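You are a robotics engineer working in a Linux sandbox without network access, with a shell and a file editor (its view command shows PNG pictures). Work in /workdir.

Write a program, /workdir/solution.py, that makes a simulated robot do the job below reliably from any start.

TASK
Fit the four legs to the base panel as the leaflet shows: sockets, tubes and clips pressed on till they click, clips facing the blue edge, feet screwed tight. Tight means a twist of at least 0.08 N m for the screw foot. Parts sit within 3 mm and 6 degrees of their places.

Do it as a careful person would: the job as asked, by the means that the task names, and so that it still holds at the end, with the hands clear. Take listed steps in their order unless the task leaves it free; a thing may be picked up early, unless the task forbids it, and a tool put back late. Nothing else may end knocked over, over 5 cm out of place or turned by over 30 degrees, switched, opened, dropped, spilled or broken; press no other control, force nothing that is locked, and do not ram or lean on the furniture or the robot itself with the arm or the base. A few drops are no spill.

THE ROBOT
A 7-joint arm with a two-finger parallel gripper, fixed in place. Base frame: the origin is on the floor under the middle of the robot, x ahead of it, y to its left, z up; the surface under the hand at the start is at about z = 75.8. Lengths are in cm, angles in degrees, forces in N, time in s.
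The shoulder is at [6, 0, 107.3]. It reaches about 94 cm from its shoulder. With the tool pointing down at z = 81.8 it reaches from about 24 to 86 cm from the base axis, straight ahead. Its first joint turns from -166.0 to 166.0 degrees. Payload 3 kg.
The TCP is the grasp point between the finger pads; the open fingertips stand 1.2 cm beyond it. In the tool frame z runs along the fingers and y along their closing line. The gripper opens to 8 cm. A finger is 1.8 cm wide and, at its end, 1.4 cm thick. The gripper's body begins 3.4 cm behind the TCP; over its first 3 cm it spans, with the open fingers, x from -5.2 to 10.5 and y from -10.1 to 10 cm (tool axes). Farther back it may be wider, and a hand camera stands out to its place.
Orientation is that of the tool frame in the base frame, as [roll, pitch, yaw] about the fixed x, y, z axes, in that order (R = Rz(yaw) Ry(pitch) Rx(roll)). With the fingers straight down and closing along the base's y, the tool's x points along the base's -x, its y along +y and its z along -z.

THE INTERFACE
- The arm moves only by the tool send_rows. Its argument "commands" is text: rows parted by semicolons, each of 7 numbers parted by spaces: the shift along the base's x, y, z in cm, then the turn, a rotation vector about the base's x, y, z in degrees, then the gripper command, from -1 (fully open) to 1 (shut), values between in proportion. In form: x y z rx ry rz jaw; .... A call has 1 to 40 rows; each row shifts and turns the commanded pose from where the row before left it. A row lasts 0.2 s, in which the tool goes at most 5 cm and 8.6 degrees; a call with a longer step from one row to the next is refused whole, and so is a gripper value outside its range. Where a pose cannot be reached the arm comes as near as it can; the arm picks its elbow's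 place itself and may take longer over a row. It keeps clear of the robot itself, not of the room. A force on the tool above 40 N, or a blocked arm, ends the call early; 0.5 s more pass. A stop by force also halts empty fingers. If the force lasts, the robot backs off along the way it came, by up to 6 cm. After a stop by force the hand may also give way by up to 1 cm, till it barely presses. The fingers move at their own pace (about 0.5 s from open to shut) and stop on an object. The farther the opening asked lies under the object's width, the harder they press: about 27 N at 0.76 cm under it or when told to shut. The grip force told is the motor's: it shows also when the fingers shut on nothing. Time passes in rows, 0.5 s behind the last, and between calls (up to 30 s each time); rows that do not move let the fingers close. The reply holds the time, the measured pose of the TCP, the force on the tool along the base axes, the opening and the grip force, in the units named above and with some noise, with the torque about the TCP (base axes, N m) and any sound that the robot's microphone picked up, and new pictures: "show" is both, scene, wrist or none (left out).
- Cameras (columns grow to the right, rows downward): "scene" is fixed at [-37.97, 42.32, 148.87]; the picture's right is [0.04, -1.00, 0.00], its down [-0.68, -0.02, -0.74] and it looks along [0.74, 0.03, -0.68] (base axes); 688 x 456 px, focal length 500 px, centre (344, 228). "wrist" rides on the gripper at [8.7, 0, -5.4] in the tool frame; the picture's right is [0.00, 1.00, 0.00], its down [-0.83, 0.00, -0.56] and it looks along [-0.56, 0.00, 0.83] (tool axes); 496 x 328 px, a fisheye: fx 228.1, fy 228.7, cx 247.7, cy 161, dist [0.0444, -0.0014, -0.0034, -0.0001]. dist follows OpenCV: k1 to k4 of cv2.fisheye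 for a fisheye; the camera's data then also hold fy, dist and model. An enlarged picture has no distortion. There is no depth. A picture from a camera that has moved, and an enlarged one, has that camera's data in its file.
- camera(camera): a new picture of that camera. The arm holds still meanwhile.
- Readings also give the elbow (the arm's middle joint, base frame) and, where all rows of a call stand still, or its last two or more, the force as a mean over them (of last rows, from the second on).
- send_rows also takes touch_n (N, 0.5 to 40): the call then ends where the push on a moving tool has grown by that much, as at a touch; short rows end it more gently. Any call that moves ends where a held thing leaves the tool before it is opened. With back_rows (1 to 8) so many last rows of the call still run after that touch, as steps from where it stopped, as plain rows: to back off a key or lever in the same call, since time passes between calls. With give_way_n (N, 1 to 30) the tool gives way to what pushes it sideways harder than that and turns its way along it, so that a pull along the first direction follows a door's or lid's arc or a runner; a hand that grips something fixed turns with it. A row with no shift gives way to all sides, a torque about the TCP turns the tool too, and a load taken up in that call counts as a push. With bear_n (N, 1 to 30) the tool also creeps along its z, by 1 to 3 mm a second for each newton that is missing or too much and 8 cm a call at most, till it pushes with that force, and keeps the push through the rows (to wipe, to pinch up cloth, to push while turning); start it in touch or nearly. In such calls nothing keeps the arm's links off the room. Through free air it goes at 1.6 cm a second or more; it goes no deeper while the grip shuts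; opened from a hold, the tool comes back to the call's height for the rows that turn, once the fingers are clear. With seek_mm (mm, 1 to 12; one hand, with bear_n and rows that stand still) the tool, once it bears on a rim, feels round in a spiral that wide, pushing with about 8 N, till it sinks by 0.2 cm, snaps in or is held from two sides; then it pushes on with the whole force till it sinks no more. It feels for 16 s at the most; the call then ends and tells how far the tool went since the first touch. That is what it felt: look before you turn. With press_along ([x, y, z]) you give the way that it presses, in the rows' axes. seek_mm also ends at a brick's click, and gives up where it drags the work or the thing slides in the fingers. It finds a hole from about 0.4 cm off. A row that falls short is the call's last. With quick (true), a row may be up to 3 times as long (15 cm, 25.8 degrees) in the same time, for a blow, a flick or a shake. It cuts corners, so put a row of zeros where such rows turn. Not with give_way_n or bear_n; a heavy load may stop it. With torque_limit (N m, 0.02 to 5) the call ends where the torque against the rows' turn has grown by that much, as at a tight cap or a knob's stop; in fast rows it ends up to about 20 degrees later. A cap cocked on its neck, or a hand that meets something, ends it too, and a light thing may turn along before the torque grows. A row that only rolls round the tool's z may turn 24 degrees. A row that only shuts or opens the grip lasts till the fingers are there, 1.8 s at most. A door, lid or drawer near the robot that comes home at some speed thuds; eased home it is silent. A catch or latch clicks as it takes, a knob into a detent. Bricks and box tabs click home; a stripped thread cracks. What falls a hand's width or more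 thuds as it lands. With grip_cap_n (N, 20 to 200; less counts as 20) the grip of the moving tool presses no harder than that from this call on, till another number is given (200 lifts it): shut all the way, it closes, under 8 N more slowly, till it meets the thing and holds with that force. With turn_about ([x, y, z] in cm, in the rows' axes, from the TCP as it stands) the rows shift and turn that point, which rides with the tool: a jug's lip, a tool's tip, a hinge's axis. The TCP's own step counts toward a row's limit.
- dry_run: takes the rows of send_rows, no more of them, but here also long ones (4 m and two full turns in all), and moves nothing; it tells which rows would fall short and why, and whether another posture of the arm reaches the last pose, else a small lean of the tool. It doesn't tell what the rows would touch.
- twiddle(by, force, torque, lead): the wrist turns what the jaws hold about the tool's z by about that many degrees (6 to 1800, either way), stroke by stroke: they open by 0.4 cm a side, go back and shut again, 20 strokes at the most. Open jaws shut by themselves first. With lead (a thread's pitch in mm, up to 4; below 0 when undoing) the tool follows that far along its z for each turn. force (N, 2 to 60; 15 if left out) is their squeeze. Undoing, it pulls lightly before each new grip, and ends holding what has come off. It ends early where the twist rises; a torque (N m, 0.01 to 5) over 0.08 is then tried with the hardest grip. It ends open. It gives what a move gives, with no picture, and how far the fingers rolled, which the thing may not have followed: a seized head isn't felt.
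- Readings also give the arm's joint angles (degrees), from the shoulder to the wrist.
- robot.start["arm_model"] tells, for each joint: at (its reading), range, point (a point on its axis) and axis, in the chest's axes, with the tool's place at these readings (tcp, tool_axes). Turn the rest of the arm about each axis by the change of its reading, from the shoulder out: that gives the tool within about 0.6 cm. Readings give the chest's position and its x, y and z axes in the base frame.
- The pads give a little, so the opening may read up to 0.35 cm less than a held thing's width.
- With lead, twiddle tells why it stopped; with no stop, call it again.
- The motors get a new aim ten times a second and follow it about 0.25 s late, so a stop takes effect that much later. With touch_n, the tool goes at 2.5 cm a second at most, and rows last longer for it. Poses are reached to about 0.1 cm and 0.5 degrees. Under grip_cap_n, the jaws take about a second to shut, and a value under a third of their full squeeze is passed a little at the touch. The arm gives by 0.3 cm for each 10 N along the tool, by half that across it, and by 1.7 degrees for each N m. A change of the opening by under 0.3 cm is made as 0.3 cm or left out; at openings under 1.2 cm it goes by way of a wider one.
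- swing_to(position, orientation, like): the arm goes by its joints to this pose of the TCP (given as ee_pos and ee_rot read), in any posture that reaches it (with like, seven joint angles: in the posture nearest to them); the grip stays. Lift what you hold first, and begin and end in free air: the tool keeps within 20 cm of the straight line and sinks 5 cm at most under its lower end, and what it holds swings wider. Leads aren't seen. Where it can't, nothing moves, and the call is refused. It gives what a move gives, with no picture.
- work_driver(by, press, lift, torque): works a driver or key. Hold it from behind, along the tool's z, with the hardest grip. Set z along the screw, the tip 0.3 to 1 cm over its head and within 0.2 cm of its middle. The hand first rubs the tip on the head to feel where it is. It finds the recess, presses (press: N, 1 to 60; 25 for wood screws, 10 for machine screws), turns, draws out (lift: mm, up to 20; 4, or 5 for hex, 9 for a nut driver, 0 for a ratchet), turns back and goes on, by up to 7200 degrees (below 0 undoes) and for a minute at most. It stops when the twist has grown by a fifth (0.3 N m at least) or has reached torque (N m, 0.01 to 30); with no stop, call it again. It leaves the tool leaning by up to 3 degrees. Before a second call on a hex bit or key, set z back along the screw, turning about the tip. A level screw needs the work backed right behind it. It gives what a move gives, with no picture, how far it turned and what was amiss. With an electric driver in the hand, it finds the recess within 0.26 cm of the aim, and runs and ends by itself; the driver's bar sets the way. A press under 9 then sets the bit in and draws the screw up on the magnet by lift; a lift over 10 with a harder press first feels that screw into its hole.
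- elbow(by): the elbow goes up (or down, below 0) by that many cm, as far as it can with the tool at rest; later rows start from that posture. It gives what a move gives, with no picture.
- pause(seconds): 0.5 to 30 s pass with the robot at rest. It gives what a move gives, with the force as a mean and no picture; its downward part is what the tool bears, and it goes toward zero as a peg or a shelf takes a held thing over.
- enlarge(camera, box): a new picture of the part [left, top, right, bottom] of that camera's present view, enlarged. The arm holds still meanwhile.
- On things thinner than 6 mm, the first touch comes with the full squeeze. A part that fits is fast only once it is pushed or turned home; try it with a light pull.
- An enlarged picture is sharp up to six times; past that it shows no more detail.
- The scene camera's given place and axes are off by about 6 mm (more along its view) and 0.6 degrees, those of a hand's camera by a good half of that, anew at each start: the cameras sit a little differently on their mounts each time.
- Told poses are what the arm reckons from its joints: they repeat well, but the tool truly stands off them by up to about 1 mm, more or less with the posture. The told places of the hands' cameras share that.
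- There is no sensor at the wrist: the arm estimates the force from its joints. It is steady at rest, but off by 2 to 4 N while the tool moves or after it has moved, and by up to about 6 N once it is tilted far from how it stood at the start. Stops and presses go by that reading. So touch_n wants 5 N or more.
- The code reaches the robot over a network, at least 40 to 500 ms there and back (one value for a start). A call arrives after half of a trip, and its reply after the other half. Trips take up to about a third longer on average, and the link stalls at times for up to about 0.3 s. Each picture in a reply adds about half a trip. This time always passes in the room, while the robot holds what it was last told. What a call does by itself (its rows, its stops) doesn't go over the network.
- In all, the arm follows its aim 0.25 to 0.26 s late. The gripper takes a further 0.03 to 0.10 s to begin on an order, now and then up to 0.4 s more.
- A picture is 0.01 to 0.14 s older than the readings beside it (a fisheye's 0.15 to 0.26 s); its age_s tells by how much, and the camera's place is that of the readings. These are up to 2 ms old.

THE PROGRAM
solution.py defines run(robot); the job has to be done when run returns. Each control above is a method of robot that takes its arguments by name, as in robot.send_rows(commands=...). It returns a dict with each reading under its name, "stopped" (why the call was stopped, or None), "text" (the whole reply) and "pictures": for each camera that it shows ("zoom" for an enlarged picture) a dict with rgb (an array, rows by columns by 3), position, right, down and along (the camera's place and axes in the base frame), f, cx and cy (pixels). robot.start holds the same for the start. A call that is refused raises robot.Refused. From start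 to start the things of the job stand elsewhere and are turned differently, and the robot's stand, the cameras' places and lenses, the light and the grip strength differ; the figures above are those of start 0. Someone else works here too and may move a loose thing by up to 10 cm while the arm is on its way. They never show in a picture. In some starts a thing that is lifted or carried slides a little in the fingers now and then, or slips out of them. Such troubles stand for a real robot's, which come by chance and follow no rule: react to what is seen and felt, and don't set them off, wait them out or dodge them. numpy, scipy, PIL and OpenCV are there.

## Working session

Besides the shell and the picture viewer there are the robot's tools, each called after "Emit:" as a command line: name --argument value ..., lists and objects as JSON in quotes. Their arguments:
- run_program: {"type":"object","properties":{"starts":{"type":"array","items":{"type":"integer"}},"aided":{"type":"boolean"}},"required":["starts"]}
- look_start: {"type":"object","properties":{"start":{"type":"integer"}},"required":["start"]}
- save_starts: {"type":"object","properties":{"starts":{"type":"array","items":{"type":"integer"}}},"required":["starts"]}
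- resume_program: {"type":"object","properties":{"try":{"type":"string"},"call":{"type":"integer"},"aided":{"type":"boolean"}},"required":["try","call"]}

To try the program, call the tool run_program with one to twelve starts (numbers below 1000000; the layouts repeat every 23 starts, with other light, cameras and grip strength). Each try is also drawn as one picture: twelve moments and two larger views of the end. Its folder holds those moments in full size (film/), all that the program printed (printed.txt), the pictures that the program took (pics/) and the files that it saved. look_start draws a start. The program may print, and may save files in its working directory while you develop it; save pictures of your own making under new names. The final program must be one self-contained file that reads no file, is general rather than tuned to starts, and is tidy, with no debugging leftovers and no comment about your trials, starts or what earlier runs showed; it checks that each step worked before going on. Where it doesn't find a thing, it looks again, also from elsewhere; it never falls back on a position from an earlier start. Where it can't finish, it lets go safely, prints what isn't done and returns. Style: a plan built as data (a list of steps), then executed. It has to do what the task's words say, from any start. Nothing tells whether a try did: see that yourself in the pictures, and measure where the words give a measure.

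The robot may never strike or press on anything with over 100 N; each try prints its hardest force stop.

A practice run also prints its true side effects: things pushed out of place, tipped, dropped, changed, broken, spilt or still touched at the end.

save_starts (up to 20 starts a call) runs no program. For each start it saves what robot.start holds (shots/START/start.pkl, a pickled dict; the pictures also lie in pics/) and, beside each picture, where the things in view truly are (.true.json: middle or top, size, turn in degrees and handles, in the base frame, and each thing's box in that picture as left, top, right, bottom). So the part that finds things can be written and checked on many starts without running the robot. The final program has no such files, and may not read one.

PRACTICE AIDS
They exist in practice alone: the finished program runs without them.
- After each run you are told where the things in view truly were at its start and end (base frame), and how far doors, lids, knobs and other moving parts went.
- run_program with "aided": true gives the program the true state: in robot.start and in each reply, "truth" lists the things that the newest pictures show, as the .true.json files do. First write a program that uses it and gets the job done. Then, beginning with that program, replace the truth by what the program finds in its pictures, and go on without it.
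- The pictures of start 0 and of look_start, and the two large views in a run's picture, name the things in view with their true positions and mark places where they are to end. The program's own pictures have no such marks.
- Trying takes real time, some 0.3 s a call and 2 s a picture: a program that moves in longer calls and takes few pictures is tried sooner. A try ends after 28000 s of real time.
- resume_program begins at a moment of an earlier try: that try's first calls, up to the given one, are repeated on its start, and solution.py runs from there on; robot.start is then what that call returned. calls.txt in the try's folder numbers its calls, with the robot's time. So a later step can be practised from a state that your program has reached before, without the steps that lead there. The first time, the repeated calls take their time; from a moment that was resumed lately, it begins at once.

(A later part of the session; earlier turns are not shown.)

```bash
cd /workdir; cat src/30_fit.py src/35_find.py
```

```text
# ---------------------------------------------------------------- fitting shapes to pictures

def outline(shape, eye):
    """The edge points seen from `eye` (part's frame), their tangents, and which are its contour.

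    At a contour point the cross product of sight line and tangent points off the part.
    """
    rows = [shape.edges]
    for radius, bottom, top in shape.flanks:
        if math.hypot(eye[0], eye[1]) > 1.02 * radius:
            aside = math.degrees(math.acos(radius / math.hypot(eye[0], eye[1])))
            for foot in radius * heading(bearing(eye) + aside), radius * heading(bearing(eye) - aside):
                if shape.distance(foot + (bottom + top) / 2 * Z) < 0.05:
                    rows.append(line(foot + bottom * Z, foot + top * Z))
    points, tangents = np.hsplit(np.vstack(rows), 2)
    normals = np.cross(unit(points - eye), tangents)
    left, right = (shape.hit(eye, unit(points + side * unit(normals) - eye)) for side in (0.07, -0.07))
    seen = (np.maximum(left, right) > np.linalg.norm(points - eye, axis=1) - 0.25)
    seen &= (np.linalg.norm(normals, axis=1) > 0.3) & (np.isfinite(left) | np.isfinite(right))
    tangents = np.where(np.isinf(right)[:, None], -tangents, tangents)
    return points[seen], tangents[seen], (np.isinf(left) | np.isinf(right))[seen]


class Trace:
    """A thing's visible edge points in one view, with the picture's edges across each of them."""

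    def __init__(self, thing, view, others, reach):
        points, tangents, contour = outline(thing.shape, apply(inverse(thing.pose), view.eye))
        points, tangents = apply(thing.pose, points), tangents @ thing.pose[:3, :3].T
        seen = view.shows(points) & ~hidden(points, view.eye, others)
        self.share = seen.sum() / max(len(seen), 1)
        self.points, tangents, self.contour = points[seen], tangents[seen], contour[seen]
        self.normals = unit(np.cross(self.points - view.eye, tangents))
        self.scale = view.focal / max(view.depth(thing.middle), 5)
        self.offsets = np.arange(-math.ceil(reach * self.scale) - 1, math.ceil(reach * self.scale) + 2) / self.scale
        self.peaks = self.places = np.zeros((len(self.points), len(self.offsets) - 2))
        if not len(self.points):
            return
        pixels = view.project(self.points[:, None] + self.normals[:, None] * self.offsets[:, None])
        along = unit(view.project(self.points + 0.01 * tangents) - view.project(self.points))[:, None]
        across = along[..., ::-1] * [1, -1]
        across *= np.sign((across * (pixels[:, -1:] - pixels[:, :1])).sum(-1, keepdims=True))
        gradient = sum(sample(view.gradient, pixels + step * along) for step in (-1.2, 0, 1.2)) / 3
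        slope = (gradient * across).sum(-1)
        signed = (self.contour & (thing.shape.shade == "black"))[:, None]
        slope = np.where(signed, np.maximum(slope, 0), np.abs(slope))
        before, here, after = slope[:, :-2], slope[:, 1:-1], slope[:, 2:]
        aligned = np.clip(5 * here / (np.linalg.norm(gradient, axis=-1)[:, 1:-1] + 1e-9) - 3.7, 0, 1)
        self.peaks = ((here >= before) & (here > after)) * view.strength(here) * aligned
        self.bold = np.sqrt(here / (here + 0.1))
        fraction = 0.5 * (before - after) / np.minimum(before - 2 * here + after, -1e-9)
        self.places = self.offsets[1:-1] + np.clip(fraction, -0.5, 0.5) / self.scale

    def pull(self, shifts, spread):
        """Where the picture draws each point to, and how surely."""
        spread = max(spread, 0.8 / self.scale)
        votes = self.peaks * self.bold * np.exp(-0.5 * ((self.places - shifts[:, None]) / spread) ** 2)
        total = votes.sum(1) + 1e-9
        return (votes * self.places).sum(1) / total, total / (total + 0.12) / spread ** 2

    def support(self):
        slack = max(0.08, 1.2 / self.scale)
        return (self.peaks * np.exp(-0.5 * (self.places / slack) ** 4)).max(1)


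def hidden(points, eye, things):
    """Which points lie behind one of the things."""
    distances = np.linalg.norm(points - eye, axis=1)
    rays, result = unit(points - eye), np.zeros(len(points), bool)
    for thing in things if len(points) else ():
        off_ray = np.linalg.norm(np.cross(thing.middle - eye, rays), axis=1)
        if off_ray.min() < np.linalg.norm(thing.shape.bounds.half):
            result |= thing.hit(eye, rays) < distances - 0.35
    return result


ON_LEVEL = (1.5, 1.5, 0.05, 0.4, 0.4, 30)


def fit(thing, views, others=(), freedom=ON_LEVEL, pivot=None, spreads=(0.3, 0.15, 0.08, 0.04)):
    """The thing moved so that its edges match the views, with its score.

    `freedom` tells how far it is likely to shift and turn along the axes of `pivot`.
    """
    pivot = pose(thing.middle) if pivot is None else pivot
    back, start = inverse(pivot), thing.pose
    stiffness = np.diag(1 / np.append(freedom[:3], np.radians(freedom[3:])) ** 2)
    thing = replace(thing)
    for spread in spreads:
        traces = [Trace(thing, view, others, 2.5 * spread + 0.1) for view in views]
        traces = [trace for trace in traces if len(trace.points)]
        if not traces:
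            break
        normals = np.vstack([trace.normals for trace in traces]) @ pivot[:3, :3]
        levers = apply(back, np.vstack([trace.points for trace in traces]))
        jacobian = np.hstack([normals, np.cross(levers, normals)])
        cuts = np.cumsum([len(trace.points) for trace in traces])[:-1]
        so_far = back @ thing.pose @ inverse(start) @ pivot
        so_far = np.append(so_far[:3, 3], Rotation.from_matrix(so_far[:3, :3]).as_rotvec())
        step = np.zeros(6)
        for _ in range(4):
            pulls = [trace.pull(shifts, spread) for trace, shifts in zip(traces, np.split(jacobian @ step, cuts))]
            wanted, weights = np.hstack(pulls)
            weighted = jacobian.T * weights * 0.2
            step = np.linalg.solve(weighted @ jacobian + stiffness, weighted @ wanted - stiffness @ so_far)
        thing.pose = pivot @ twist(step) @ back @ thing.pose
    thing.score = match(thing, views, others)
    return thing


def match(thing, views, others=()):
    """The share of a thing's edges that the views show where they should be; coinciding ones count once."""
    found, expected = 0.0, 12.0
    for view in views:
        trace = Trace(thing, view, others, 0.15)
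        if len(trace.points):
            weights = np.where(trace.contour, 1.0, 0.15 if thing.shape.shade == "black" else 0.7)
            flat = view.project(trace.points) / trace.scale
            weights /= cKDTree(flat).query_ball_point(flat, 0.2, return_length=True)
            found, expected = found + weights @ trace.support(), expected + weights.sum()
    return found / expected
# ---------------------------------------------------------------- finding things

COUNTS = {SOCKET: 4, TUBE: 4, CLIP: 2, FOOT: 4, BLOCK: 2}
TILE = 4.4
CONVINCING = 0.42

# The ranges of lightness and warmth, against the table's, that go with each shade.
SHADES = {"black": ((-9, -0.45), (-9, 0.25)), "grey": ((-9, -0.4), (-9, 0.25)),
          "white": ((-0.45, 9), (-9, 0.25)), "wood": ((-9, 9), (0.25, 9))}

# The ways in which a thing can rest: a tilt, the headings to try with it, and how unusual it is.
RESTS = {
    SOCKET: [(turn(Y, 0), range(0, 90, 10), 0), (turn(Y, 180), range(0, 90, 10), 0.12),
             (turn(Y, 107), range(0, 360, 15), 0.1)],
    TUBE: [(turn(Y, 0), [0], 0.03), (turn(Y, 90), range(0, 180, 4), 0)],
    CLIP: [(turn(Y, 0), range(0, 360, 9), 0), (turn(Y, -90), range(0, 180, 10), 0.12),
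           (turn(Y, 90), range(0, 180, 10), 0.12), (turn(Y, 5.5) @ turn(X, 90), range(0, 360, 12), 0.12)],
    FOOT: [(turn(Y, 0), [0], 0), (turn(Y, 180), [0], 0.05), (turn(Y, 67.5), range(0, 360, 10), 0)],
    BLOCK: [(turn(Y, 0), range(0, 180, 2), 0)]}


@lru_cache(maxsize=None)
def rests(shape):
    """For each way of resting, its poses with the middle over the origin and the base at z = 0."""
    ways = []
    for tilt, headings, oddness in RESTS[shape]:
        offset = -apply(tilt, shape.middle)
        offset[2] = -apply(tilt, shape.skin)[:, 2].min()
        ways.append((np.array([turn(Z, degrees) @ moved(tilt, offset) for degrees in headings]), oddness))
    return ways


@lru_cache(maxsize=None)
def sketch(shape, direction):
    """A thinned outline as seen from afar: points, tangents, whether signed, and weights."""
    points, tangents, contour = outline(shape, shape.middle + 38 * unit(direction))
    weights = np.where(contour, 1.0, 0.0 if shape.shade == "black" else 0.7)
    kept = np.nonzero(weights)[0]
    kept = kept[::len(kept) // 60 + 1]
    return points[kept], tangents[kept], contour[kept] & (shape.shade == "black"), weights[kept]


def scan(shape, poses, views, radius, step=0.2):
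    """Slides poses over their level; gives the thing whose outline lies best on the views' edges."""
    ticks = np.arange(-radius, radius + step / 2, step)
    shifts = np.stack(np.meshgrid(ticks, ticks, [0.0]), -1).reshape(-1, 3)
    middle = apply(poses[0], shape.middle)
    totals, counts = np.zeros((len(poses), len(shifts)), np.float32), np.full(len(poses), 25.0)
    for view in views:
        maps = view.edge_maps
        offsets = np.round(view.project(middle + shifts) - view.project(middle)).astype(np.int32)
        offsets = offsets[:, 0] + offsets[:, 1] * maps.shape[2]
        directions = np.round(7 * unit(apply(inverse(poses), [view.eye])[:, 0] - shape.middle))
        for index, placed in enumerate(poses):
            points, tangents, signed, weights = sketch(shape, tuple(directions[index]))
            points, tangents = apply(placed, points), tangents @ placed[:3, :3].T
            pixels, seen = view.project(points), view.shows(points)
            along = view.project(points + 0.05 * tangents) - pixels
            bins = np.round(np.arctan2(along[:, 0], -along[:, 1]) * 8 / np.pi).astype(int) % 16
            cells = np.ravel_multi_index((np.where(signed, bins, 16 + bins % 8)[seen],
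                                          *np.round(pixels[seen, ::-1]).astype(int).T), maps.shape)
            totals[index] += weights[seen].astype(np.float32) @ maps.take(cells[:, None] + offsets, mode="clip")
            counts[index] += weights[seen].sum()
    scores = totals / counts[:, None] / 255
    index, spot = np.unravel_index(scores.argmax(), scores.shape)
    return Thing(shape, moved(poses[index], shifts[spot]), float(scores[index, spot]))


def has_its_colour(thing, views, others=()):
    samples = []
    for view in views:
        points = apply(thing.pose, thing.shape.skin)
        points = points[view.shows(points) & ~hidden(points, view.eye, [thing, *others])]
        ring = thing.middle + rim(np.linalg.norm(thing.shape.bounds.half) + 0.5, 0)[:, :3]
        ring = ring[view.shows(ring)]
        if len(points) > 20 and len(ring) > 10:
            inside, around = (sample(view.log_rgb, view.project(group)[None])[0] for group in (points, ring))
            samples.append([np.median(inside[:, 0]) - np.percentile(around[:, 0], 70),
                            np.median(warmth(inside)) - view.neutral])
    return bool(samples) and all(
        low < value < high for value, (low, high) in zip(np.median(samples, axis=0), SHADES[thing.shape.shade]))


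def best_views(views, point, count=3):
    """The views that show the surroundings of a point best."""
    patch = point + [[0, 0, 0], [3, 3, 0], [3, -3, 0], [-3, 3, 0], [-3, -3, 0]]
    worth = [view.shows(patch).sum() - angle_between(view.eye - point, Z) / 60 for view in views]
    return [views[index] for index in np.argsort(worth)[::-1][:count] if worth[index] > 1.3]


def could_show(shape, views, point):
    """A quick test of whether a thing's colour and some edges are to be seen around a point."""
    patch = point + 0.25 * np.stack(np.meshgrid(range(-13, 14), range(-13, 14), [0]), -1)[:, :, 0]
    pixels = views[0].project(patch)
    colour = sample(views[0].log_rgb, pixels)
    woody = warmth(colour) - views[0].neutral > 0.25
    if shape.shade == "wood":
        return woody.mean() > 0.25
    edges = views[0].strength(np.linalg.norm(sample(views[0].gradient, pixels), axis=-1)) > 0.5
    dark = colour[..., 0] < np.percentile(views[0].log_rgb[::8, ::8, 0], 70) - 0.5
    return edges.sum() > 15 and (~woody & (dark == (shape.shade != "white"))).sum() > 25


def distinct(things, apart):
    """The best of the things that lie at about the same place."""
    kept = []
    for thing in sorted(things, key=lambda thing: -thing.score):
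        if all(np.linalg.norm(thing.middle - other.middle) > apart for other in kept):
            kept.append(thing)
    return kept


class Bench:
    """What is known to stand on the table."""

    def __init__(self, panel):
        self.panel = Thing(PANEL, panel, fitted=True)
        self.things = [self.panel, Thing(WALLS, panel, fitted=True)]

    def all_of(self, shape):
        return [thing for thing in self.things if thing.shape is shape]

    def besides(self, thing):
        return [other for other in self.things if other is not thing]

    def missing(self, shape):
        return COUNTS[shape] - len(self.all_of(shape))

    def levels(self, shape, point, margin):
        """The heights at which a part may rest near a point: table, panel, block or a block's hole."""
        low = np.append(point[:2], TABLE_Z + 0.9)
        levels = [TABLE_Z] if self.panel.distance(low) > -0.85 else []
        if self.panel.distance(low) < margin:
            levels.append(PANEL_Z)
        if any(block.distance(low) < margin for block in self.all_of(BLOCK)) and shape is not BLOCK:
            levels.append(TABLE_Z + BLOCK_HEIGHT)
            if shape in (TUBE, FOOT):
                levels.append(TABLE_Z + BLOCK_HEIGHT - STEM_LENGTH)
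        return levels

    def tiles(self):
        grid = Grid(self.panel.pose, (TABLE_X[0] + 1, TABLE_X[1]), (TABLE_Y[0] + 1, TABLE_Y[1]), TILE)
        points = grid.points(TABLE_Z).reshape(-1, 3)
        free = np.hypot(points[:, 0], points[:, 1]) < 102
        for leaflet in self.all_of(LEAFLET):
            free &= leaflet.distance(points) > 0.5
        return points[free]

    def find_leaflet(self, views):
        guesses = []
        for u, v in itertools.product(np.arange(18, 46, 4), np.arange(-32, 33, 4)):
            base = self.panel.pose @ shift(u, v, TABLE_Z - PANEL_Z)
            poses = np.array([base @ turn(Z, degrees) for degrees in np.arange(-24, 24.1, 1.0)])
            guesses.append(scan(LEAFLET, poses, best_views(views, apply(base, (3, -13, 6)), 2), 2.0))
        fits = [fit(guess, views, freedom=(1.5, 1.5, 0.1, 0.3, 0.3, 5)) for guess in distinct(guesses, 1)[:6]]
        best = max(fits, key=lambda thing: thing.score)
        if best.score > CONVINCING:
            self.things.append(best)

    def refine(self, thing, views):
        """The thing fitted as lying on a level, or freely if that suits the views much better."""
        others = self.besides(thing)
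        base = thing.base
        level = min(self.levels(thing.shape, thing.middle, 0.5), key=lambda z: abs(z - base))
        flat = fit(replace(thing, pose=moved(thing.pose, (level - base) * Z)), views, others)
        free = fit(thing, views, others, (1.5, 1.5, 0.5, 8, 8, 30))
        plausible = len(views) > 1 and -0.3 < free.base - TABLE_Z and abs(free.base - base) < 1.0
        return free if plausible and free.score > flat.score + 0.1 else flat

    def has_room_for(self, thing):
        u, v, _ = apply(inverse(self.panel.pose), thing.middle)
        if not (TABLE_X[0] < u < TABLE_X[1] and TABLE_Y[0] + 1 < v < TABLE_Y[1] - 1):
            return False
        points = apply(thing.pose, thing.shape.skin)
        return all(np.mean(other.distance(points) < -0.15) < 0.04 and other.distance(thing.middle) > -0.15
                   and (other.shape in (PANEL, WALLS, LEAFLET, BLOCK) or thing.shape is BLOCK
                        or np.linalg.norm(other.middle - thing.middle) > 2.2)
                   for other in self.besides(thing) if not (thing.stands_tall and other.shape is BLOCK))

    def search(self, views, shapes):
        """Adds the missing things of these shapes that the views show."""
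        tiles = [(point, best_views(views, point + 2.5 * Z)) for point in self.tiles()]
        found = []
        for shape in shapes:
            if self.missing(shape) <= 0:
                continue
            likely = [(point, seen) for point, seen in tiles if seen and could_show(shape, seen, point + 2.5 * Z)]
            for poses, oddness in rests(shape):
                guesses = [scan(shape, moved(poses, np.append(point[:2], level)), seen, TILE / 2)
                           for point, seen in likely for level in self.levels(shape, point, TILE / 2)]
                guesses = [guess for guess in guesses if guess.score > 0.28 and self.has_room_for(guess) and any(
                    abs(level - guess.base) < 0.1 for level in self.levels(shape, guess.middle, 0.5))]
                for guess in distinct(guesses, 2)[:self.missing(shape) + 4]:
                    seen = best_views(views, guess.middle, 4)
                    thing = self.refine(guess, seen)
                    if thing.score - oddness > CONVINCING and has_its_colour(thing, seen, self.things):
                        found.append((thing.score - oddness, thing))
        for _, thing in sorted(found, key=lambda entry: -entry[0]):
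            if self.missing(thing.shape) > 0 and self.has_room_for(thing):
                self.things.append(thing)

    def take_stock(self, views):
        """Brings the loose things up to date and looks for what is missing."""
        for thing in [thing for thing in self.things if thing.shape in COUNTS and not thing.fitted]:
            seen = [view for view in best_views(views, thing.middle, 4)
                    if Trace(thing, view, self.besides(thing), 0.1).share > 0.6]
            if seen:
                again = self.refine(thing, seen)
                if again.score > max(CONVINCING, 0.7 * min(thing.score, 0.8)):
                    thing.pose = again.pose
                else:
                    self.things.remove(thing)
        if not self.all_of(LEAFLET):
            self.find_leaflet(views)
        self.search(views, [BLOCK])
        self.search(views, [SOCKET, TUBE, CLIP, FOOT])
```

```bash
cd /workdir; cat src/40_arm.py src/50_motion.py
```

```text
# ---------------------------------------------------------------- the arm as a model

# Balls round the forearm and the wrist: link, place (back, aside and out from the wrist's middle), radius.
ARM_BALLS = np.array([(4, 0, 0, 0, 6.5), (4, 0, 8, 0, 5.5), (4, 8, 7.5, 0, 5.0), (4, 16, 4, 0, 6.0),
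                      (4, 24, 0, 0, 7.0), (4, 32, 0, 0, 7.0), (5, 0, 0, 4.4, 5.8)])


class Chain:
    """Kinematics for many postures at once."""

    def __init__(self, start):
        model = start["arm_model"]
        chest = pose(start["chest position"], np.array(start["chest axes"], float).T)
        self.at = np.array(model["at"], float)
        self.low, self.high = np.array(model["range"], float).T
        self.points = apply(chest, model["point"])
        self.axes = unit(np.array(model["axis"], float) @ chest[:3, :3].T)
        self.tool = chest @ pose(model["tcp"], Rotation.from_matrix(np.array(model["tool_axes"]).T).as_matrix())
        self.shoulder = self.points[1]
        self.crosses = np.array([np.cross(np.eye(3), axis) for axis in self.axes])
        wrist, forearm, across = self.points[5], self.axes[4], self.axes[5]
        outward = unit(np.cross(np.cross(self.axes[6], self.points[6] - wrist), self.axes[6]))
        self.centres = np.array([wrist - back * forearm + side * across + out * outward
                                 for _, back, side, out, _ in ARM_BALLS])

    def links(self, joints):
        """How each link has moved from the model's posture."""
        angles = np.radians(np.atleast_2d(joints) - self.at)[..., None, None]
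        own = np.tile(np.eye(4), angles.shape[:2] + (1, 1))
        own[..., :3, :3] += np.sin(angles) * self.crosses + (1 - np.cos(angles)) * (self.crosses @ self.crosses)
        own[..., :3, 3] = self.points - (own[..., :3, :3] @ self.points[..., None])[..., 0]
        for index in range(1, 7):
            own[:, index] = own[:, index - 1] @ own[:, index]
        return own

    def tool_at(self, joints):
        return self.links(joints)[:, 6] @ self.tool

    def balls_at(self, joints):
        return apply(self.links(joints)[:, ARM_BALLS[:, 0].astype(int)], self.centres[:, None])[:, :, 0]

    def error_and_jacobian(self, joints, targets):
        """Both with turns weighted as shifts of a point 20 cm out."""
        links = self.links(joints)
        tool = links[:, 6] @ self.tool
        axes = (links[..., :3, :3] @ self.axes[..., None])[..., 0]
        points = (links[..., :3, :3] @ self.points[..., None])[..., 0] + links[..., :3, 3]
        jacobian = np.concatenate([np.cross(axes, tool[:, None, :3, 3] - points), 20 * axes], -1)
        rotation = Rotation.from_matrix(targets[:, :3, :3] @ tool[:, :3, :3].transpose(0, 2, 1))
        error = np.hstack([targets[:, :3, 3] - tool[:, :3, 3], 20 * rotation.as_rotvec()])
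        return error, jacobian.transpose(0, 2, 1)

    def strain(self, joints):
        """How awkward a posture is (a twisted arm, joints near their ends), and its slope."""
        twist_weights = np.array([0, 0, 1 / 50, 0, 1 / 110, 0, 0]) ** 2
        over = np.maximum(joints - self.high + 25, 0) - np.maximum(self.low + 25 - joints, 0)
        return ((twist_weights * joints ** 2 + (over / 16) ** 2).sum(-1),
                2 * twist_weights * joints + 2 * over / 16 ** 2)

    def solve(self, targets, seeds, rounds=40, relax=True):
        """Joint angles for tool poses, and whether they are met. `relax` also eases the posture."""
        joints = np.array(np.broadcast_to(seeds, (len(targets), 7)), float)
        low, high = self.low + 5, self.high - 5
        low[3] = 30.0
        for count in range(rounds):
            error, jacobian = self.error_and_jacobian(joints, targets)
            error *= np.minimum(1, 14 / (np.linalg.norm(error, axis=1, keepdims=True) + 1e-9))
            ease = np.zeros_like(joints)
            if relax and count < rounds - 8:
                ease = -np.clip(4.0 * self.strain(joints)[1], -0.08, 0.08)
            wanted = error - (jacobian @ ease[..., None])[..., 0]
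            normal = jacobian @ jacobian.transpose(0, 2, 1) + (4.0 if count < rounds - 12 else 0.3) * np.eye(6)
            step = ease + (jacobian.transpose(0, 2, 1) @ np.linalg.solve(normal, wanted[..., None]))[..., 0]
            joints += np.clip(np.degrees(step), -20, 20)
            joints[:, :6] = np.clip(joints[:, :6], low[:6], high[:6])
            if relax:
                middle = (low[6] + high[6]) / 2
                joints[:, 6] = (joints[:, 6] - middle + 180) % 360 - 180 + middle
        error, _ = self.error_and_jacobian(joints, targets)
        return joints, (np.linalg.norm(error, axis=1) < 0.05) & (joints[:, 6] > low[6]) & (joints[:, 6] < high[6])

    def reach(self, targets):
        """The easiest posture for each tool pose, and its strain (infinite if out of reach)."""
        targets = np.reshape(targets, (-1, 4, 4))
        wrists = targets[:, :3, 3] - 20.7 * targets[:, :3, 2] - self.shoulder
        best, strain = np.zeros((len(targets), 7)), np.full(len(targets), np.inf)
        close = np.linalg.norm(wrists, axis=1) < 81
        for roll in (0, 70, -70):
            todo = np.nonzero(close & (strain > 1.5))[0]
            if len(todo):
                seeds = np.tile([0.0, 25, 0, 95, roll, 55, 0], (len(todo), 1))
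                seeds[:, 0] = np.degrees(np.arctan2(wrists[todo, 1], wrists[todo, 0]))
                rest = self.tool_at(seeds)[:, :3, :3].transpose(0, 2, 1) @ targets[todo, :3, :3]
                seeds[:, 6] = np.degrees(np.arctan2(rest[:, 1, 0] - rest[:, 0, 1], rest[:, 0, 0] + rest[:, 1, 1]))
                joints, met = self.solve(targets[todo], seeds)
                value = np.where(met, self.strain(joints)[0] + (np.maximum(55 - joints[:, 3], 0) / 15) ** 2, np.inf)
                better = value < strain[todo]
                best[todo[better]], strain[todo[better]] = joints[better], value[better]
        return best, strain

    def follow(self, joints, targets):
        """The postures along a series of near tool poses, or None if one is not reached."""
        postures = []
        for target in targets:
            solution, met = self.solve(target[None], joints, rounds=8, relax=False)
            if not met[0] or np.abs(solution[0] - joints).max() > 45:
                return None
            joints = solution[0]
            postures.append(joints)
        return np.array(postures)


def gap_to(things, points, radii=0.0, enough=3.0):
    """The least gap between points (or balls) and things, counted up to `enough`."""
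    radii = np.broadcast_to(radii, points.shape[:-1]).ravel()
    points = points.reshape(-1, 3)
    least = enough
    for thing in things:
        reach = np.linalg.norm(thing.shape.bounds.half) + enough
        near = ((points - thing.middle) ** 2).sum(1) < (reach + radii) ** 2
        if near.any():
            least = min(least, (thing.distance(points[near]) - radii[near]).min())
    return least


class Body:
    """The hand at one opening, with its load, for tests of clearance."""

    skins = {}

    def __init__(self, chain, opening, load=None):
        key = round(opening, 1)
        if key not in self.skins:
            self.skins[key] = np.vstack([solid.skin(0.6) for solid in fingers(key, FINGER)]
                                        + [solid.skin(1.3) for solid in HAND_BODY[:3]]
                                        + [solid.skin(1.8) for solid in HAND_BODY[3:]])
        self.chain, self.load, self.points = chain, load, self.skins[key]
        if load is not None:
            self.points = np.vstack([self.points, apply(load.pose, load.shape.skin)])

    def hand_gap(self, things, tools, enough=3.0):
        points = apply(np.reshape(tools, (-1, 4, 4)), self.points)
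        from_column = np.hypot(*(points - self.chain.shoulder).T[:2]).min() - 13.0
        return min(points[..., 2].min() - TABLE_Z, from_column, gap_to(things, points, enough=enough))

    def arm_gap(self, things, joints, enough=3.0):
        balls, radii = self.chain.balls_at(joints), ARM_BALLS[:, 4]
        return min((balls[..., 2] - radii).min() - TABLE_Z, gap_to(things, balls, radii, enough))

    def gap(self, things, joints, enough=3.0):
        return min(self.arm_gap(things, joints, enough),
                   self.hand_gap(things, self.chain.tool_at(joints), enough))


class Router:
    """Finds ways between postures. If a table is given, the load stays over it."""

    def __init__(self, body, things, table=None):
        self.body, self.chain, self.things, self.table = body, body.chain, things, table
        self.random = np.random.default_rng(0)

    def is_clear(self, ends, gaps, margin):
        """Whether the way between two postures keeps the margin, or gains it from ends that lack it."""
        tools = self.chain.tool_at(ends)
        length = np.linalg.norm(tools[1, :3, 3] - tools[0, :3, 3]) + 0.25 * np.abs(ends[1] - ends[0]).max()
        count = int(length / (0.5 + margin)) + 2
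        for share in sorted(np.arange(1, count) / count, key=lambda value: abs(value - 0.5)):
            joints = ends[0] + share * (ends[1] - ends[0])
            gained = gaps * 0.8 - 0.1 + 0.04 * margin ** 2 * length * np.array([share, 1 - share])
            if self.table and self.table.distance(apply(self.chain.tool_at(joints)[0], self.body.load.middle)) > 0:
                return False
            if self.body.gap(self.things, joints) < min(margin, *gained):
                return False
        return True

    def stops(self, ends, samples):
        """Postures around both ends of a way and its middle: higher up, farther in or out, and at random."""
        seeds = np.vstack([ends, ends.mean(0)])
        tools = self.chain.tool_at(seeds)
        inward = unit((self.chain.shoulder - tools[:, :3, 3]) * [1, 1, 0])
        steps = ((5, 0), (11, 0), (5, 7), (12, 10), (20, 3), (26, 16), (5, -7), (14, -12))
        targets = [moved(tools, up * Z + back * inward) for up, back in steps]
        for size in np.geomspace(1.5, 14, samples):
            step = size * self.random.normal([0, 0, 0.7, 0, 0, 0], [0.7, 0.7, 0.5, 0.025, 0.025, 0.025])
            targets.append(moved(tools @ twist(step * [0, 0, 0, 1, 1, 1]), step[:3]))
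        joints, met = self.chain.solve(np.vstack(targets), np.tile(seeds, (len(targets), 1)), 16, relax=False)
        return joints[met]

    def route(self, start, goal, margin, samples):
        """Postures that lead from the start to the goal, or None."""
        postures = np.array([start, goal])
        gaps = np.array([self.body.gap(self.things, joints) for joints in postures])
        if self.is_clear(postures, gaps, margin):
            return postures
        stops = self.stops(postures, samples)
        room = np.array([self.body.gap(self.things, joints) for joints in stops])
        postures, gaps = np.vstack([postures, stops[room > margin]]), np.append(gaps, room[room > margin])
        places = self.chain.tool_at(postures)[:, :3, 3]
        lengths = np.linalg.norm(places - places[:, None], axis=-1)
        lengths += 0.25 * np.abs(postures - postures[:, None]).max(-1)
        lengths += 4 + lengths ** 2 * samples / 1000
        lengths[0, 1] = lengths[1, 0] = np.inf
        passed = set()
        for _ in range(80 + 4 * samples):
            before = dijkstra(lengths, indices=1, return_predecessors=True)[1]
            if before[0] < 0:
                break
            way = [0]
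            while way[-1] != 1:
                way.append(before[way[-1]])
            for first, second in zip(way, way[1:]):
                if (first, second) not in passed and not self.is_clear(
                        postures[[first, second]], gaps[[first, second]], margin):
                    lengths[first, second] = lengths[second, first] = np.inf
                    break
                passed.add((first, second))
            else:
                return postures[way]
        return None
# ---------------------------------------------------------------- the arm itself

LONGEST_SWING = np.array([40, 40, 60, 60, 70, 70, 170])

# Ever narrower routes: the gap to keep, the number of random stops to try, and the share of a full swing.
ROUTE_TIERS = ((2.0, 0, 1.0), (1.6, 30, 0.6), (0.8, 80, 0.3))


class Arm:
    """Drives the robot and keeps its last readings."""

    def __init__(self, robot):
        self.robot, self.chain = robot, Chain(robot.start)
        self.mount = np.eye(4)
        self.jaw = -1.0
        self.load, self.load_width = None, 0.0
        self.table = None
        self.sounds = []
        self.note(robot.start)

    def note(self, reply):
        self.reply = reply
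        self.pose = pose(reply["ee_pos"], Rotation.from_euler("xyz", reply["ee_rot"], degrees=True).as_matrix())
        self.joints = np.array(reply["joint angles"], float)
        self.opening = float(reply["gripper_width"])
        self.force = np.array(reply.get("mean force", reply["force"]), float)
        self.sounds += [row for row in reply["text"].splitlines() if row.startswith("heard")]
        return reply

    def call(self, name, **arguments):
        try:
            self.note(getattr(self.robot, name)(**arguments))
        except self.robot.Refused as refusal:
            raise Refusal(f"{name} was refused: {refusal}") from refusal
        if self.load and self.opening < 0.4 * self.load_width:
            self.load = None
            raise Trouble("the part slipped out of the fingers")
        return self.reply

    def body(self):
        return Body(self.chain, self.opening if self.load else 4 * (1 - self.jaw), self.load)

    def rows(self, steps, **options):
        """Sends rows of shifts and turns; tells whether they ran to their end."""
        rows = [" ".join(f"{value:.4f}" for value in (*step, self.jaw)) for step in steps]
        for first in range(0, len(rows), 40):
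            reply = self.call("send_rows", commands="; ".join(rows[first:first + 40]), **options)
            if reply["stopped"] or "leant" in reply["text"]:
                return False
        return True

    def rest(self, count=2):
        return self.rows([np.zeros(6)] * count)

    def glide(self, target, pace=2.0, rest=1, **options):
        """Moves in a straight line, by at most `pace` cm a row."""
        offset, rotation = difference(self.pose, target)
        count = max(1, math.ceil(max(np.linalg.norm(offset) / pace, np.linalg.norm(rotation) / 6)))
        return self.rows([np.append(offset, rotation) / count] * count + [np.zeros(6)] * rest, **options)

    def mind_contact(self):
        """Gives way if a move through free air has run into something."""
        if self.reply["stopped"] or np.linalg.norm(self.force) > 12:
            self.rows([np.append(0.03 * self.force, np.zeros(3))] * 2 + [np.zeros(6)])
            raise Trouble("the hand ran into something")

    def settle_at(self, target, within=0.06):
        """Glides to a pose and takes out what is left of the error."""
        for _ in range(3):
            upright = self.glide(target, pace=1.5, rest=2)
            self.mind_contact()
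            if not upright:
                raise Trouble("the arm cannot hold the tool that way")
            offset, rotation = difference(self.pose, target)
            if np.linalg.norm(offset) < within and np.linalg.norm(rotation) < within * 10:
                return
        if np.linalg.norm(offset) > 0.4:
            raise Trouble("the arm fell short")

    def feel_along(self, target, pace=0.5):
        """Glides to a pose unless something is in the way; tells whether it got there."""
        before = self.force
        way = unit(target[:3, 3] - self.pose[:3, 3])
        for _ in range(5):
            if self.glide(target, pace, rest=2, touch_n=9):
                return (before - self.force) @ way < 9
            self.rest(3)
            if (before - self.force) @ way > 6:
                break
        return False

    def has_clicked(self):
        return any("snap" in sound or "click" in sound for sound in self.sounds)

    def press(self, lowest, unloaded, hardest):
        """Pushes down step by step, at most to the height `lowest`; eases off and tells whether it clicked."""
        while not self.has_clicked() and self.force[2] - unloaded < hardest and self.pose[2, 3] > lowest:
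            if not self.rows([[0, 0, -0.15, 0, 0, 0], np.zeros(6), np.zeros(6)]):
                break
        self.rows([[0, 0, 0.03 * max(self.force[2] - unloaded - 2, 0), 0, 0, 0], np.zeros(6), np.zeros(6)])
        return self.has_clicked()

    def seek(self):
        """Feels round for the opening under a part that bears on a rim."""
        self.rows([np.zeros(6)] * 2, bear_n=8, seek_mm=4, press_along=[0, 0, -1])

    def open_to(self, width):
        self.jaw = float(np.clip(1 - width / 4, -1, 1))
        self.rest(1)

    def close_on(self, width):
        self.open_to(0)
        self.load_width = width
        if not -0.6 < self.opening - width < 0.3:
            raise Trouble("the fingers did not close on the part")

    def release(self, width):
        """Opens by little steps at first, so that the fingers do not jerk what they held."""
        for gap in (0.25, 0.6):
            self.open_to(min(self.load_width + gap, width))
        self.open_to(width)

    def swing(self, joints):
        """Goes to a posture by the joints, or else in rows along the same way."""
        target = self.chain.tool_at(joints)[0]
        try:
            self.call("swing_to", position=target[:3, 3].tolist(), orientation=roll_pitch_yaw(target),
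                      like=[float(angle) for angle in joints])
        except Refusal:
            count = int(np.abs(joints - self.joints).max() / 1.2) + 2
            tools = self.chain.tool_at(np.linspace(self.joints, joints, count))
            self.rows([np.append(*difference(*ends)) for ends in zip(tools, tools[1:])] + [np.zeros(6)])
            if np.abs(joints - self.joints).max() > 30:
                raise
        self.mind_contact()

    def travel(self, goal, things):
        """Swings to a posture; tells whether there was a clear way."""
        router = Router(self.body(), things, self.load and self.table)
        for margin, samples, stride in ROUTE_TIERS:
            postures = router.route(self.joints, goal, margin, samples)
            if postures is not None:
                for first, second in zip(postures, postures[1:]):
                    count = math.ceil((np.abs(second - first) / LONGEST_SWING).max() / stride - 0.01)
                    for joints in np.linspace(first, second, count + 1)[1:]:
                        self.swing(joints)
                return True
        return False

    def come_to(self, joints, tools, things):
        """Travels to the last of some tool poses that lead away from a posture."""
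        postures = self.chain.follow(joints, tools)
        if postures is None or not self.travel(postures[-1], things):
            raise Trouble("there is no clear way for the arm")
        self.settle_at(tools[-1], 0.15)

    def picture(self, point, radius):
        """An enlarged picture from the hand camera of a ball about a point."""
        local = apply(inverse(self.pose @ CAMERA), point)
        distance, aside = np.linalg.norm(local), math.hypot(local[0], local[1])
        lens = self.robot.start["pictures"]["wrist"]
        off_axis = math.atan2(aside, local[2])
        middle = lens["f"] * off_axis * (1 + 0.04 * off_axis ** 2) * local[:2] / max(aside, 1e-6)
        half = max(lens["f"] * 0.95 * math.atan(radius / distance), 36)
        rows, columns = np.shape(lens["rgb"])[:2]
        column, row = np.clip(middle + [lens["cx"], lens["cy"]], 30, [columns - 30, rows - 30])
        box = [max(column - half, 0), max(row - half, 0), min(column + half, columns), min(row + half, rows)]
        reply = self.robot.enlarge(camera="wrist", box=[int(value) for value in box])
        return View(reply["pictures"]["zoom"], self.mount, self.pose, self.opening)

    def look(self, point, radius, eyes, things, turned=None):
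        """A picture from the best of the places `eyes`, a list of (place, cost); None if none will do."""
        if not eyes:
            return None
        tools, costs = [], []
        for eye, cost in eyes:
            for roll in range(0, 360, 30):
                camera = frame(eye, point - eye, heading(roll + 90) + 0.01 * Z) @ turn(X, -10)
                tool = camera @ inverse(CAMERA)
                tools.append(tool)
                off = 0 if turned is None else angle_between(heading(roll), heading(turned))
                costs.append(cost + (angle_between(tool[:3, 2], -Z) / 60) ** 2 + (off / 25) ** 2)
        joints, strain = self.chain.reach(tools)
        costs = np.array(costs) + strain + np.abs(joints - self.joints) @ [0.4, 0.4, 1, 0.4, 1, 0.5, 0.6] / 100
        body = self.body()
        free = (index for index in np.argsort(costs)[:np.isfinite(costs).sum()][:200]
                if body.gap(things, joints[index]) >= 2.2)
        for index in itertools.islice(free, 5):
            if self.travel(joints[index], things):
                self.rest(1)
                return self.picture(point, radius)
        return None


def eyes_over(point, distance, slants=(0, 15, 30, 45), ideal=0, headings=range(0, 360, 30)):
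    """Camera places around a point, the dearer the more their slant differs from the ideal."""
    return [(point + distance * (math.cos(math.radians(slant)) * Z + math.sin(math.radians(slant)) * heading(way)),
             (abs(slant - ideal) / 15) ** 1.5)
            for slant in slants for way in (headings if slant else [0])]
```

```bash
cd /workdir; cat src/60_plan.py
```

```text
# ---------------------------------------------------------------- planning grips

DOWN = pose(rotation=np.diag([-1.0, 1.0, -1.0]))
APPROACH, LIFT = 6.0, 3.5
ARM_MARGIN = 0.8
TOO_DEAR = 16.0
MAKESHIFT = 6.0


@dataclass(eq=False)
class Grip:
    """The tool's pose in a part's frame. Grips of one `kind` differ by a symmetry of the part."""
    pose: np.ndarray
    width: float
    cost: float = 0.0
    kind: tuple = None
    for_fitting: bool = True


def grip_at(height, way, tilt, back=0.0, aside=0.0):
    """The hand comes from the heading `way`, tilted from the part's axis with its camera on top."""
    return shift(z=height) @ turn(Z, way) @ shift(back, aside) @ turn(Y, tilt) @ DOWN


def along_axis(at, roll):
    """The hand comes from the x of a frame and closes along its z."""
    return at @ turn(Y, 90) @ turn(Z, roll) @ DOWN


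def both_ways(tilts):
    return sorted({sign * tilt for tilt in tilts for sign in (1, -1)})


def socket_grips():
    """On the collar; for one that has fallen over also from aside, across the plate, and by its ends."""
    for way, tilt, back in itertools.product(range(0, 360, 15), (-30, -15, 0, 15, 25, 35, 45), (0, 0.6)):
        on_ribs = (0, 0.5, 5, 6, 5, 0.5)[way % 90 // 15]
        cost = on_ribs + (tilt / 30) ** 2 + 5 * back + 0.3 * (tilt < 0)
        yield Grip(grip_at(3.25, way, tilt, back), 4.1, cost, (way % 90, tilt, back))
    for way, tilt in itertools.product(range(0, 360, 90), range(-180, 180, 10)):
        yield Grip(grip_at(1.3, way, tilt), 5.6, MAKESHIFT, ("plate", tilt), False)
        if 45 < abs(tilt) < 125:
            yield Grip(grip_at(3.1, way, tilt), 4.1, MAKESHIFT, ("collar", tilt), False)
    for way, slant, roll in itertools.product(range(0, 360, 90), (-25, 0, 25), (90, -90)):
        at = turn(Z, way) @ shift(1.75, 0, 2.5) @ turn(Z, slant)
        yield Grip(along_axis(at, roll), SOCKET_HEIGHT - PEG_LENGTH, MAKESHIFT, ("ends", slant, roll), False)


def tube_grips():
    tilts = both_ways((0, 20, 35, 45, 55, 65, 78, 90, 102, 115, 125, 135))
    for height, way, tilt, back in itertools.product(
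            (0.6, 1.3, 2.5, 4.0, 5.5, 7.0, 8.2, 9.2, 10.2, 10.9), range(0, 360, 10), tilts, (0, 0.6)):
        cost = ((abs(tilt) - 60) / 45) ** 2 + 0.15 * abs(height - 9) + 2 * back + 0.6 * (tilt < 0)
        fitting = not back and (4 <= height < 10.5 and 40 < tilt < 110 or 9 < height < 10.5 and -80 < tilt < 40)
        yield Grip(grip_at(height, way, tilt, back * np.sign(tilt)), 3.1, cost + 2 * (abs(height - 5.75) > 5),
                   (height, tilt, back), fitting)


def clip_grips():
    """Across the ring, from plate to gap, across the plate, and by the faces; it may be either way up."""
    for place, way, roll in itertools.product((70, 110, 150, 180, 210, 250, 290), range(0, 360, 20), (90, -90)):
        at = pose(1.85 * heading(place) + CLIP_HEIGHT / 2 * Z) @ turn(Z, way)
        yield Grip(along_axis(at, roll), CLIP_HEIGHT, MAKESHIFT, ("faces", place, way, roll), False)
    for tilt in (-75, -60, -45, -30, 0, 20, 35, 42, 50, 60, 70, 85):
        cost, height = min(((tilt - 50) / 40) ** 2, MAKESHIFT), 1.8 if abs(tilt) < 55 else 1.5
        choices = [(way, back, 0, 4.08, abs((way + 90) % 180 - 90) / 20 + back)
                   for way in (160, 170, 180, 190, 200, 340, 0, 20) for back in (0, 0.5, 0.9)]
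        choices += [(way, back, aside, 4.77, 0.5 + back)
                    for way, aside in ((90, 0.615), (270, -0.615)) for back in (0.3, 0.7, 1.0, 1.4)]
        choices += [(180, 2.8, 0, 4.6, 4.0), (0, -2.8, 0, 4.6, 4.0)]
        choices += [(way, back, 0, 4.08, MAKESHIFT) for way in (30, 150, 210, 330) for back in (0, 0.9)]
        for way, back, aside, width, extra in choices:
            for side in SYMMETRIES[CLIP]:
                yield Grip(side @ grip_at(height, way, tilt, back, aside), width, cost + extra,
                           (way, tilt, back), tilt >= 35 and 80 < way < 280 and extra < MAKESHIFT)


def foot_grips():
    """On the disc; for one that has fallen over also on the stem or the neck."""
    for way, tilt, back in itertools.product(range(0, 360, 10), both_ways((0, 15, 25, 35, 45, 55, 67, 80)), (0, 0.6)):
        cost = min((tilt / 20) ** 2, 3 + abs(tilt) / 40) + 5 * back + 0.3 * (tilt < 0)
        yield Grip(grip_at(4.7, way, tilt, back), 5.3, cost, (tilt, back), not back)
    for way, tilt in itertools.product(range(0, 360, 10), both_ways((90, 105, 112, 120, 130, 150, 180))):
        yield Grip(grip_at(0.95, way, tilt), 2.0, MAKESHIFT, ("stem", tilt), False)
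        if abs(tilt) < 125:
            yield Grip(grip_at(2.6, way, tilt), 3.16, MAKESHIFT, ("neck", tilt), False)


GRIPS = {SOCKET: list(socket_grips()), TUBE: list(tube_grips()), CLIP: list(clip_grips()), FOOT: list(foot_grips())}


@dataclass(eq=False)
class Plan:
    """How a part is taken or let go: the tool's path from outside, and the posture at its end."""
    cost: float
    part: Thing
    grip: Grip
    joints: np.ndarray
    opening: float
    path: list

    @property
    def tool(self):
        return self.path[-1]


@dataclass(eq=False)
class Move:
    """How a part is taken, the pose in which it is let go, and that in which it comes to rest."""
    cost: float
    pick: Plan
    release: Thing
    stage: Thing


def between(start, end, spacing=1.5):
    """Poses along a straight shift."""
    offset = end[:3, 3] - start[:3, 3]
    return [moved(start, share * offset) for share in np.linspace(0, 1, int(np.linalg.norm(offset) / spacing) + 2)]


def releases(stage):
    """Poses, with costs, in which a part may be let go: at rest on its stage, or aslant so that it tips into place."""
    parts, costs, rest = [stage], [0.0], apply(stage.pose, stage.shape.skin)
    for axis, tip in itertools.product((X, Y), (13, -13, 26, -26)):
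        if abs(stage.pose[2, :3] @ axis) < 0.1 and not stage.stands_tall:
            aslant = stage.pose @ turn(axis, tip)
            points = apply(aslant, stage.shape.skin)
            lowest = points[:, 2].argmin()
            parts.append(replace(stage, pose=moved(aslant, np.append(rest[lowest, :2], stage.base) - points[lowest])))
            costs.append(abs(tip) / 4)
    return parts, costs


def within_sense(tools):
    """Which tool poses keep the hand off the table and do not point upward."""
    corners = np.array([[x, y, -3.4] for x in (-2, 2) for y in (-10, 10)]
                       + [[-5, 0, -4.3], [11, 0, -4.5], [0, 2.5, 1.2], [0, -2.5, 1.2]])
    return ((tools[:, 2, :3] @ corners.T).min(1) + tools[:, 2, 3] > TABLE_Z) & (tools[:, 2, 2] < 0.25)


class Planner:
    def __init__(self, chain):
        self.chain = chain
        self.tried = []

    def judge(self, part, grip, joints, things, rise):
        """Cost and opening for going in open and out with the part, or the other way round."""
        tool = part.pose @ grip.pose
        backs, ups = between(tool, tool @ shift(z=-APPROACH)), between(tool, moved(tool, rise * Z))
        shut = Body(self.chain, grip.width + 0.5)
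        if gap_to([part], apply(tool, shut.points)) < 0.1 or shut.hand_gap(things, tool, 0.2) < 0.15:
            return None
        gap = min(shut.hand_gap(things, ups, 1.5), shut.arm_gap(things, joints) - ARM_MARGIN)
        if gap < 0.15:
            return None
        verdicts = []
        for play in (2.0, 1.2, 0.7):
            opening = min(grip.width + play, 8)
            least = min(gap, Body(self.chain, opening).hand_gap(things, backs, 1.5))
            verdicts.append((0.6 / play ** 2 + 0.6 / least - 0.55 if least > 0.15 else np.inf, opening))
            if least >= gap:
                break
        for line in (backs, ups) if min(verdicts)[0] < np.inf else ():
            postures = self.chain.follow(joints, [line[len(line) // 2], line[-1]])
            if postures is None or shut.arm_gap(things, postures) < ARM_MARGIN:
                return None
        return min(verdicts) if min(verdicts)[0] < np.inf else None

    def plans(self, parts, grips, things, rise=LIFT, costs=0.0, skip=lambda part, grip: False, limit=TOO_DEAR):
        """Ways to take, or to set down, one of the parts with one of the grips; the best come first."""
        if not parts or not grips:
            return
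        tools = (np.array([part.pose for part in parts])[:, None] @ np.array([grip.pose for grip in grips]))
        costs = (np.reshape(costs, (-1, 1)) + [grip.cost for grip in grips] + (6 * tools[..., 2, 1]) ** 2).ravel()
        tools = tools.reshape(-1, 4, 4)
        for tool in self.tried:
            costs += 4 * (np.linalg.norm((tools - tool)[:, :3] * [3, 3, 3, 1], axis=(1, 2)) < 2)
        usable = np.nonzero(within_sense(tools) & (costs < limit))[0]
        order, waiting = usable[np.argsort(costs[usable], kind="stable")], []

        def pair(index):
            return parts[index // len(grips)], grips[index % len(grips)]

        while len(order) or waiting:
            if len(order) and (not waiting or costs[order[0]] < waiting[0][0]):
                batch, order = [index for index in order[:150] if not skip(*pair(index))], order[150:]
                for index, joints, strain in zip(batch, *self.chain.reach(tools[batch])):
                    if (cost := costs[index] + min(strain, 4 + strain / 4)) < limit:
                        heapq.heappush(waiting, (cost, index, joints, None))
                continue
            cost, index, joints, opening = heapq.heappop(waiting)
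            part, grip = pair(index)
            if skip(part, grip):
                continue
            if opening is not None:
                yield Plan(cost, part, grip, joints, opening, [tools[index] @ shift(z=-APPROACH), tools[index]])
            elif verdict := self.judge(part, grip, joints, [thing for thing in things if thing is not part], rise):
                if cost + verdict[0] < limit:
                    heapq.heappush(waiting, (cost + verdict[0], index, joints, verdict[1]))

    def shoves(self, tube, grips, things):
        """Ways to roll a lying tube off its neighbour between the fingertips and then to grip it."""
        others = [thing for thing in things if thing is not tube]
        across = unit(np.cross(tube.pose[:3, 2], Z))
        rolled = [replace(tube, pose=moved(tube.pose, way * across)) for way in (1.3, -1.3, 2.1, -2.1)]
        rolled = [part for part in rolled if gap_to(others, apply(part.pose, TUBE.skin)) > 0.5]
        for plan in self.plans(rolled, grips, others, costs=4.0):
            body = Body(self.chain, plan.opening)
            shallow = moved(plan.tool, (tube.middle[2] + 0.55 - apply(plan.tool, body.points)[:, 2].min()) * Z)
            start = moved(shallow, tube.middle - plan.part.middle)
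            path = [start @ shift(z=1.5 - APPROACH), start, shallow, plan.tool]
            swept = [tool for ends in zip(path, path[1:]) for tool in between(*ends, 0.7)]
            if body.hand_gap(others, swept) > 0.15 and self.chain.follow(plan.joints, path[::-1]) is not None:
                yield replace(plan, part=tube, path=path)

    def picks(self, part, grips, things, skip=lambda part, grip: False):
        """Ways to take a part, with a shove only if there is none without."""
        plain = False
        for plan in self.plans([part], grips, things, skip=skip):
            plain = True
            yield plan
        if not plain and part.shape is TUBE and abs(part.pose[2, 2]) < 0.1:
            level = [grip for grip in grips if abs((part.pose @ grip.pose)[2, 1]) < 0.1]
            yield from (plan for plan in self.shoves(part, level, things) if not skip(part, plan.grip))

    @staticmethod
    def priced(search, grips, most):
        """The grips of the kinds that a search comes up with, each at the cost of its best plan."""
        best = {}
        for plan in search(lambda part, grip: grip.kind in best):
            best[plan.grip.kind] = plan
            if len(best) >= most:
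                break
        return [replace(grip, cost=best[grip.kind].cost) for grip in grips if grip.kind in best], best

    def fitting_grips(self, goal, things, rise):
        """The grips with which a part can be brought to its seat."""
        grips = [grip for grip in GRIPS[goal.shape] if grip.for_fitting]
        return self.priced(lambda skip: self.plans([goal], grips, things, rise, skip=skip), grips, 50)[0]

    def placings(self, stage, grips, things, skip=lambda part, grip: False):
        parts, costs = releases(stage)
        return self.plans(parts, grips, things, costs=costs, skip=skip, limit=2 * TOO_DEAR)

    def regrips(self, finals, stages, costs, things):
        """The best way to take a part from each stage in turn."""
        served = set()
        for plan in self.plans(stages, finals, things, costs=costs, skip=lambda stage, grip: stage in served,
                               limit=1.5 * TOO_DEAR):
            served.add(plan.part)
            yield plan

    def staging(self, part, finals, stages, costs, things):
        """The best way to set a part down where one of the final grips can take it, or None."""
        grips = [replace(grip, cost=grip.cost / 3) for grip in GRIPS[part.shape]]
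        firsts, picks = self.priced(lambda skip: self.picks(part, grips, things, skip), grips, 60)
        poses = np.reshape([grip.pose for grip in firsts], (-1, 4, 4))
        ways = [tuple(stage.pose[2].round(2)) for stage in stages]
        possible = {way: any(within_sense(release.pose @ poses).any() for release in releases(stage)[0])
                    for way, stage in dict(zip(ways, stages)).items()}
        costs = np.where([possible[way] for way in ways], costs, np.inf)
        others, moves = [thing for thing in things if thing is not part], []
        for regrip in self.regrips(finals, stages, costs, others):
            if place := next(self.placings(regrip.part, firsts, others), None):
                moves.append(Move(regrip.cost + place.cost, picks[place.grip.kind], place.part, regrip.part))
            if len(moves) >= 6:
                break
        return min(moves, key=lambda move: move.cost, default=None)

    def feeding_grips(self, finals, stages, costs, things):
        """The grips with which a part can be set down where one of the final grips can take it."""
        served = [plan.part for plan in itertools.islice(self.regrips(finals, stages, costs, things), 12)]
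        grips = [replace(grip, cost=grip.cost / 3) for grip in GRIPS[served[0].shape]] if served else []
        return self.priced(lambda skip: (plan for stage in served for plan in self.placings(stage, grips, things, skip)),
                           grips, 150)[0]
```

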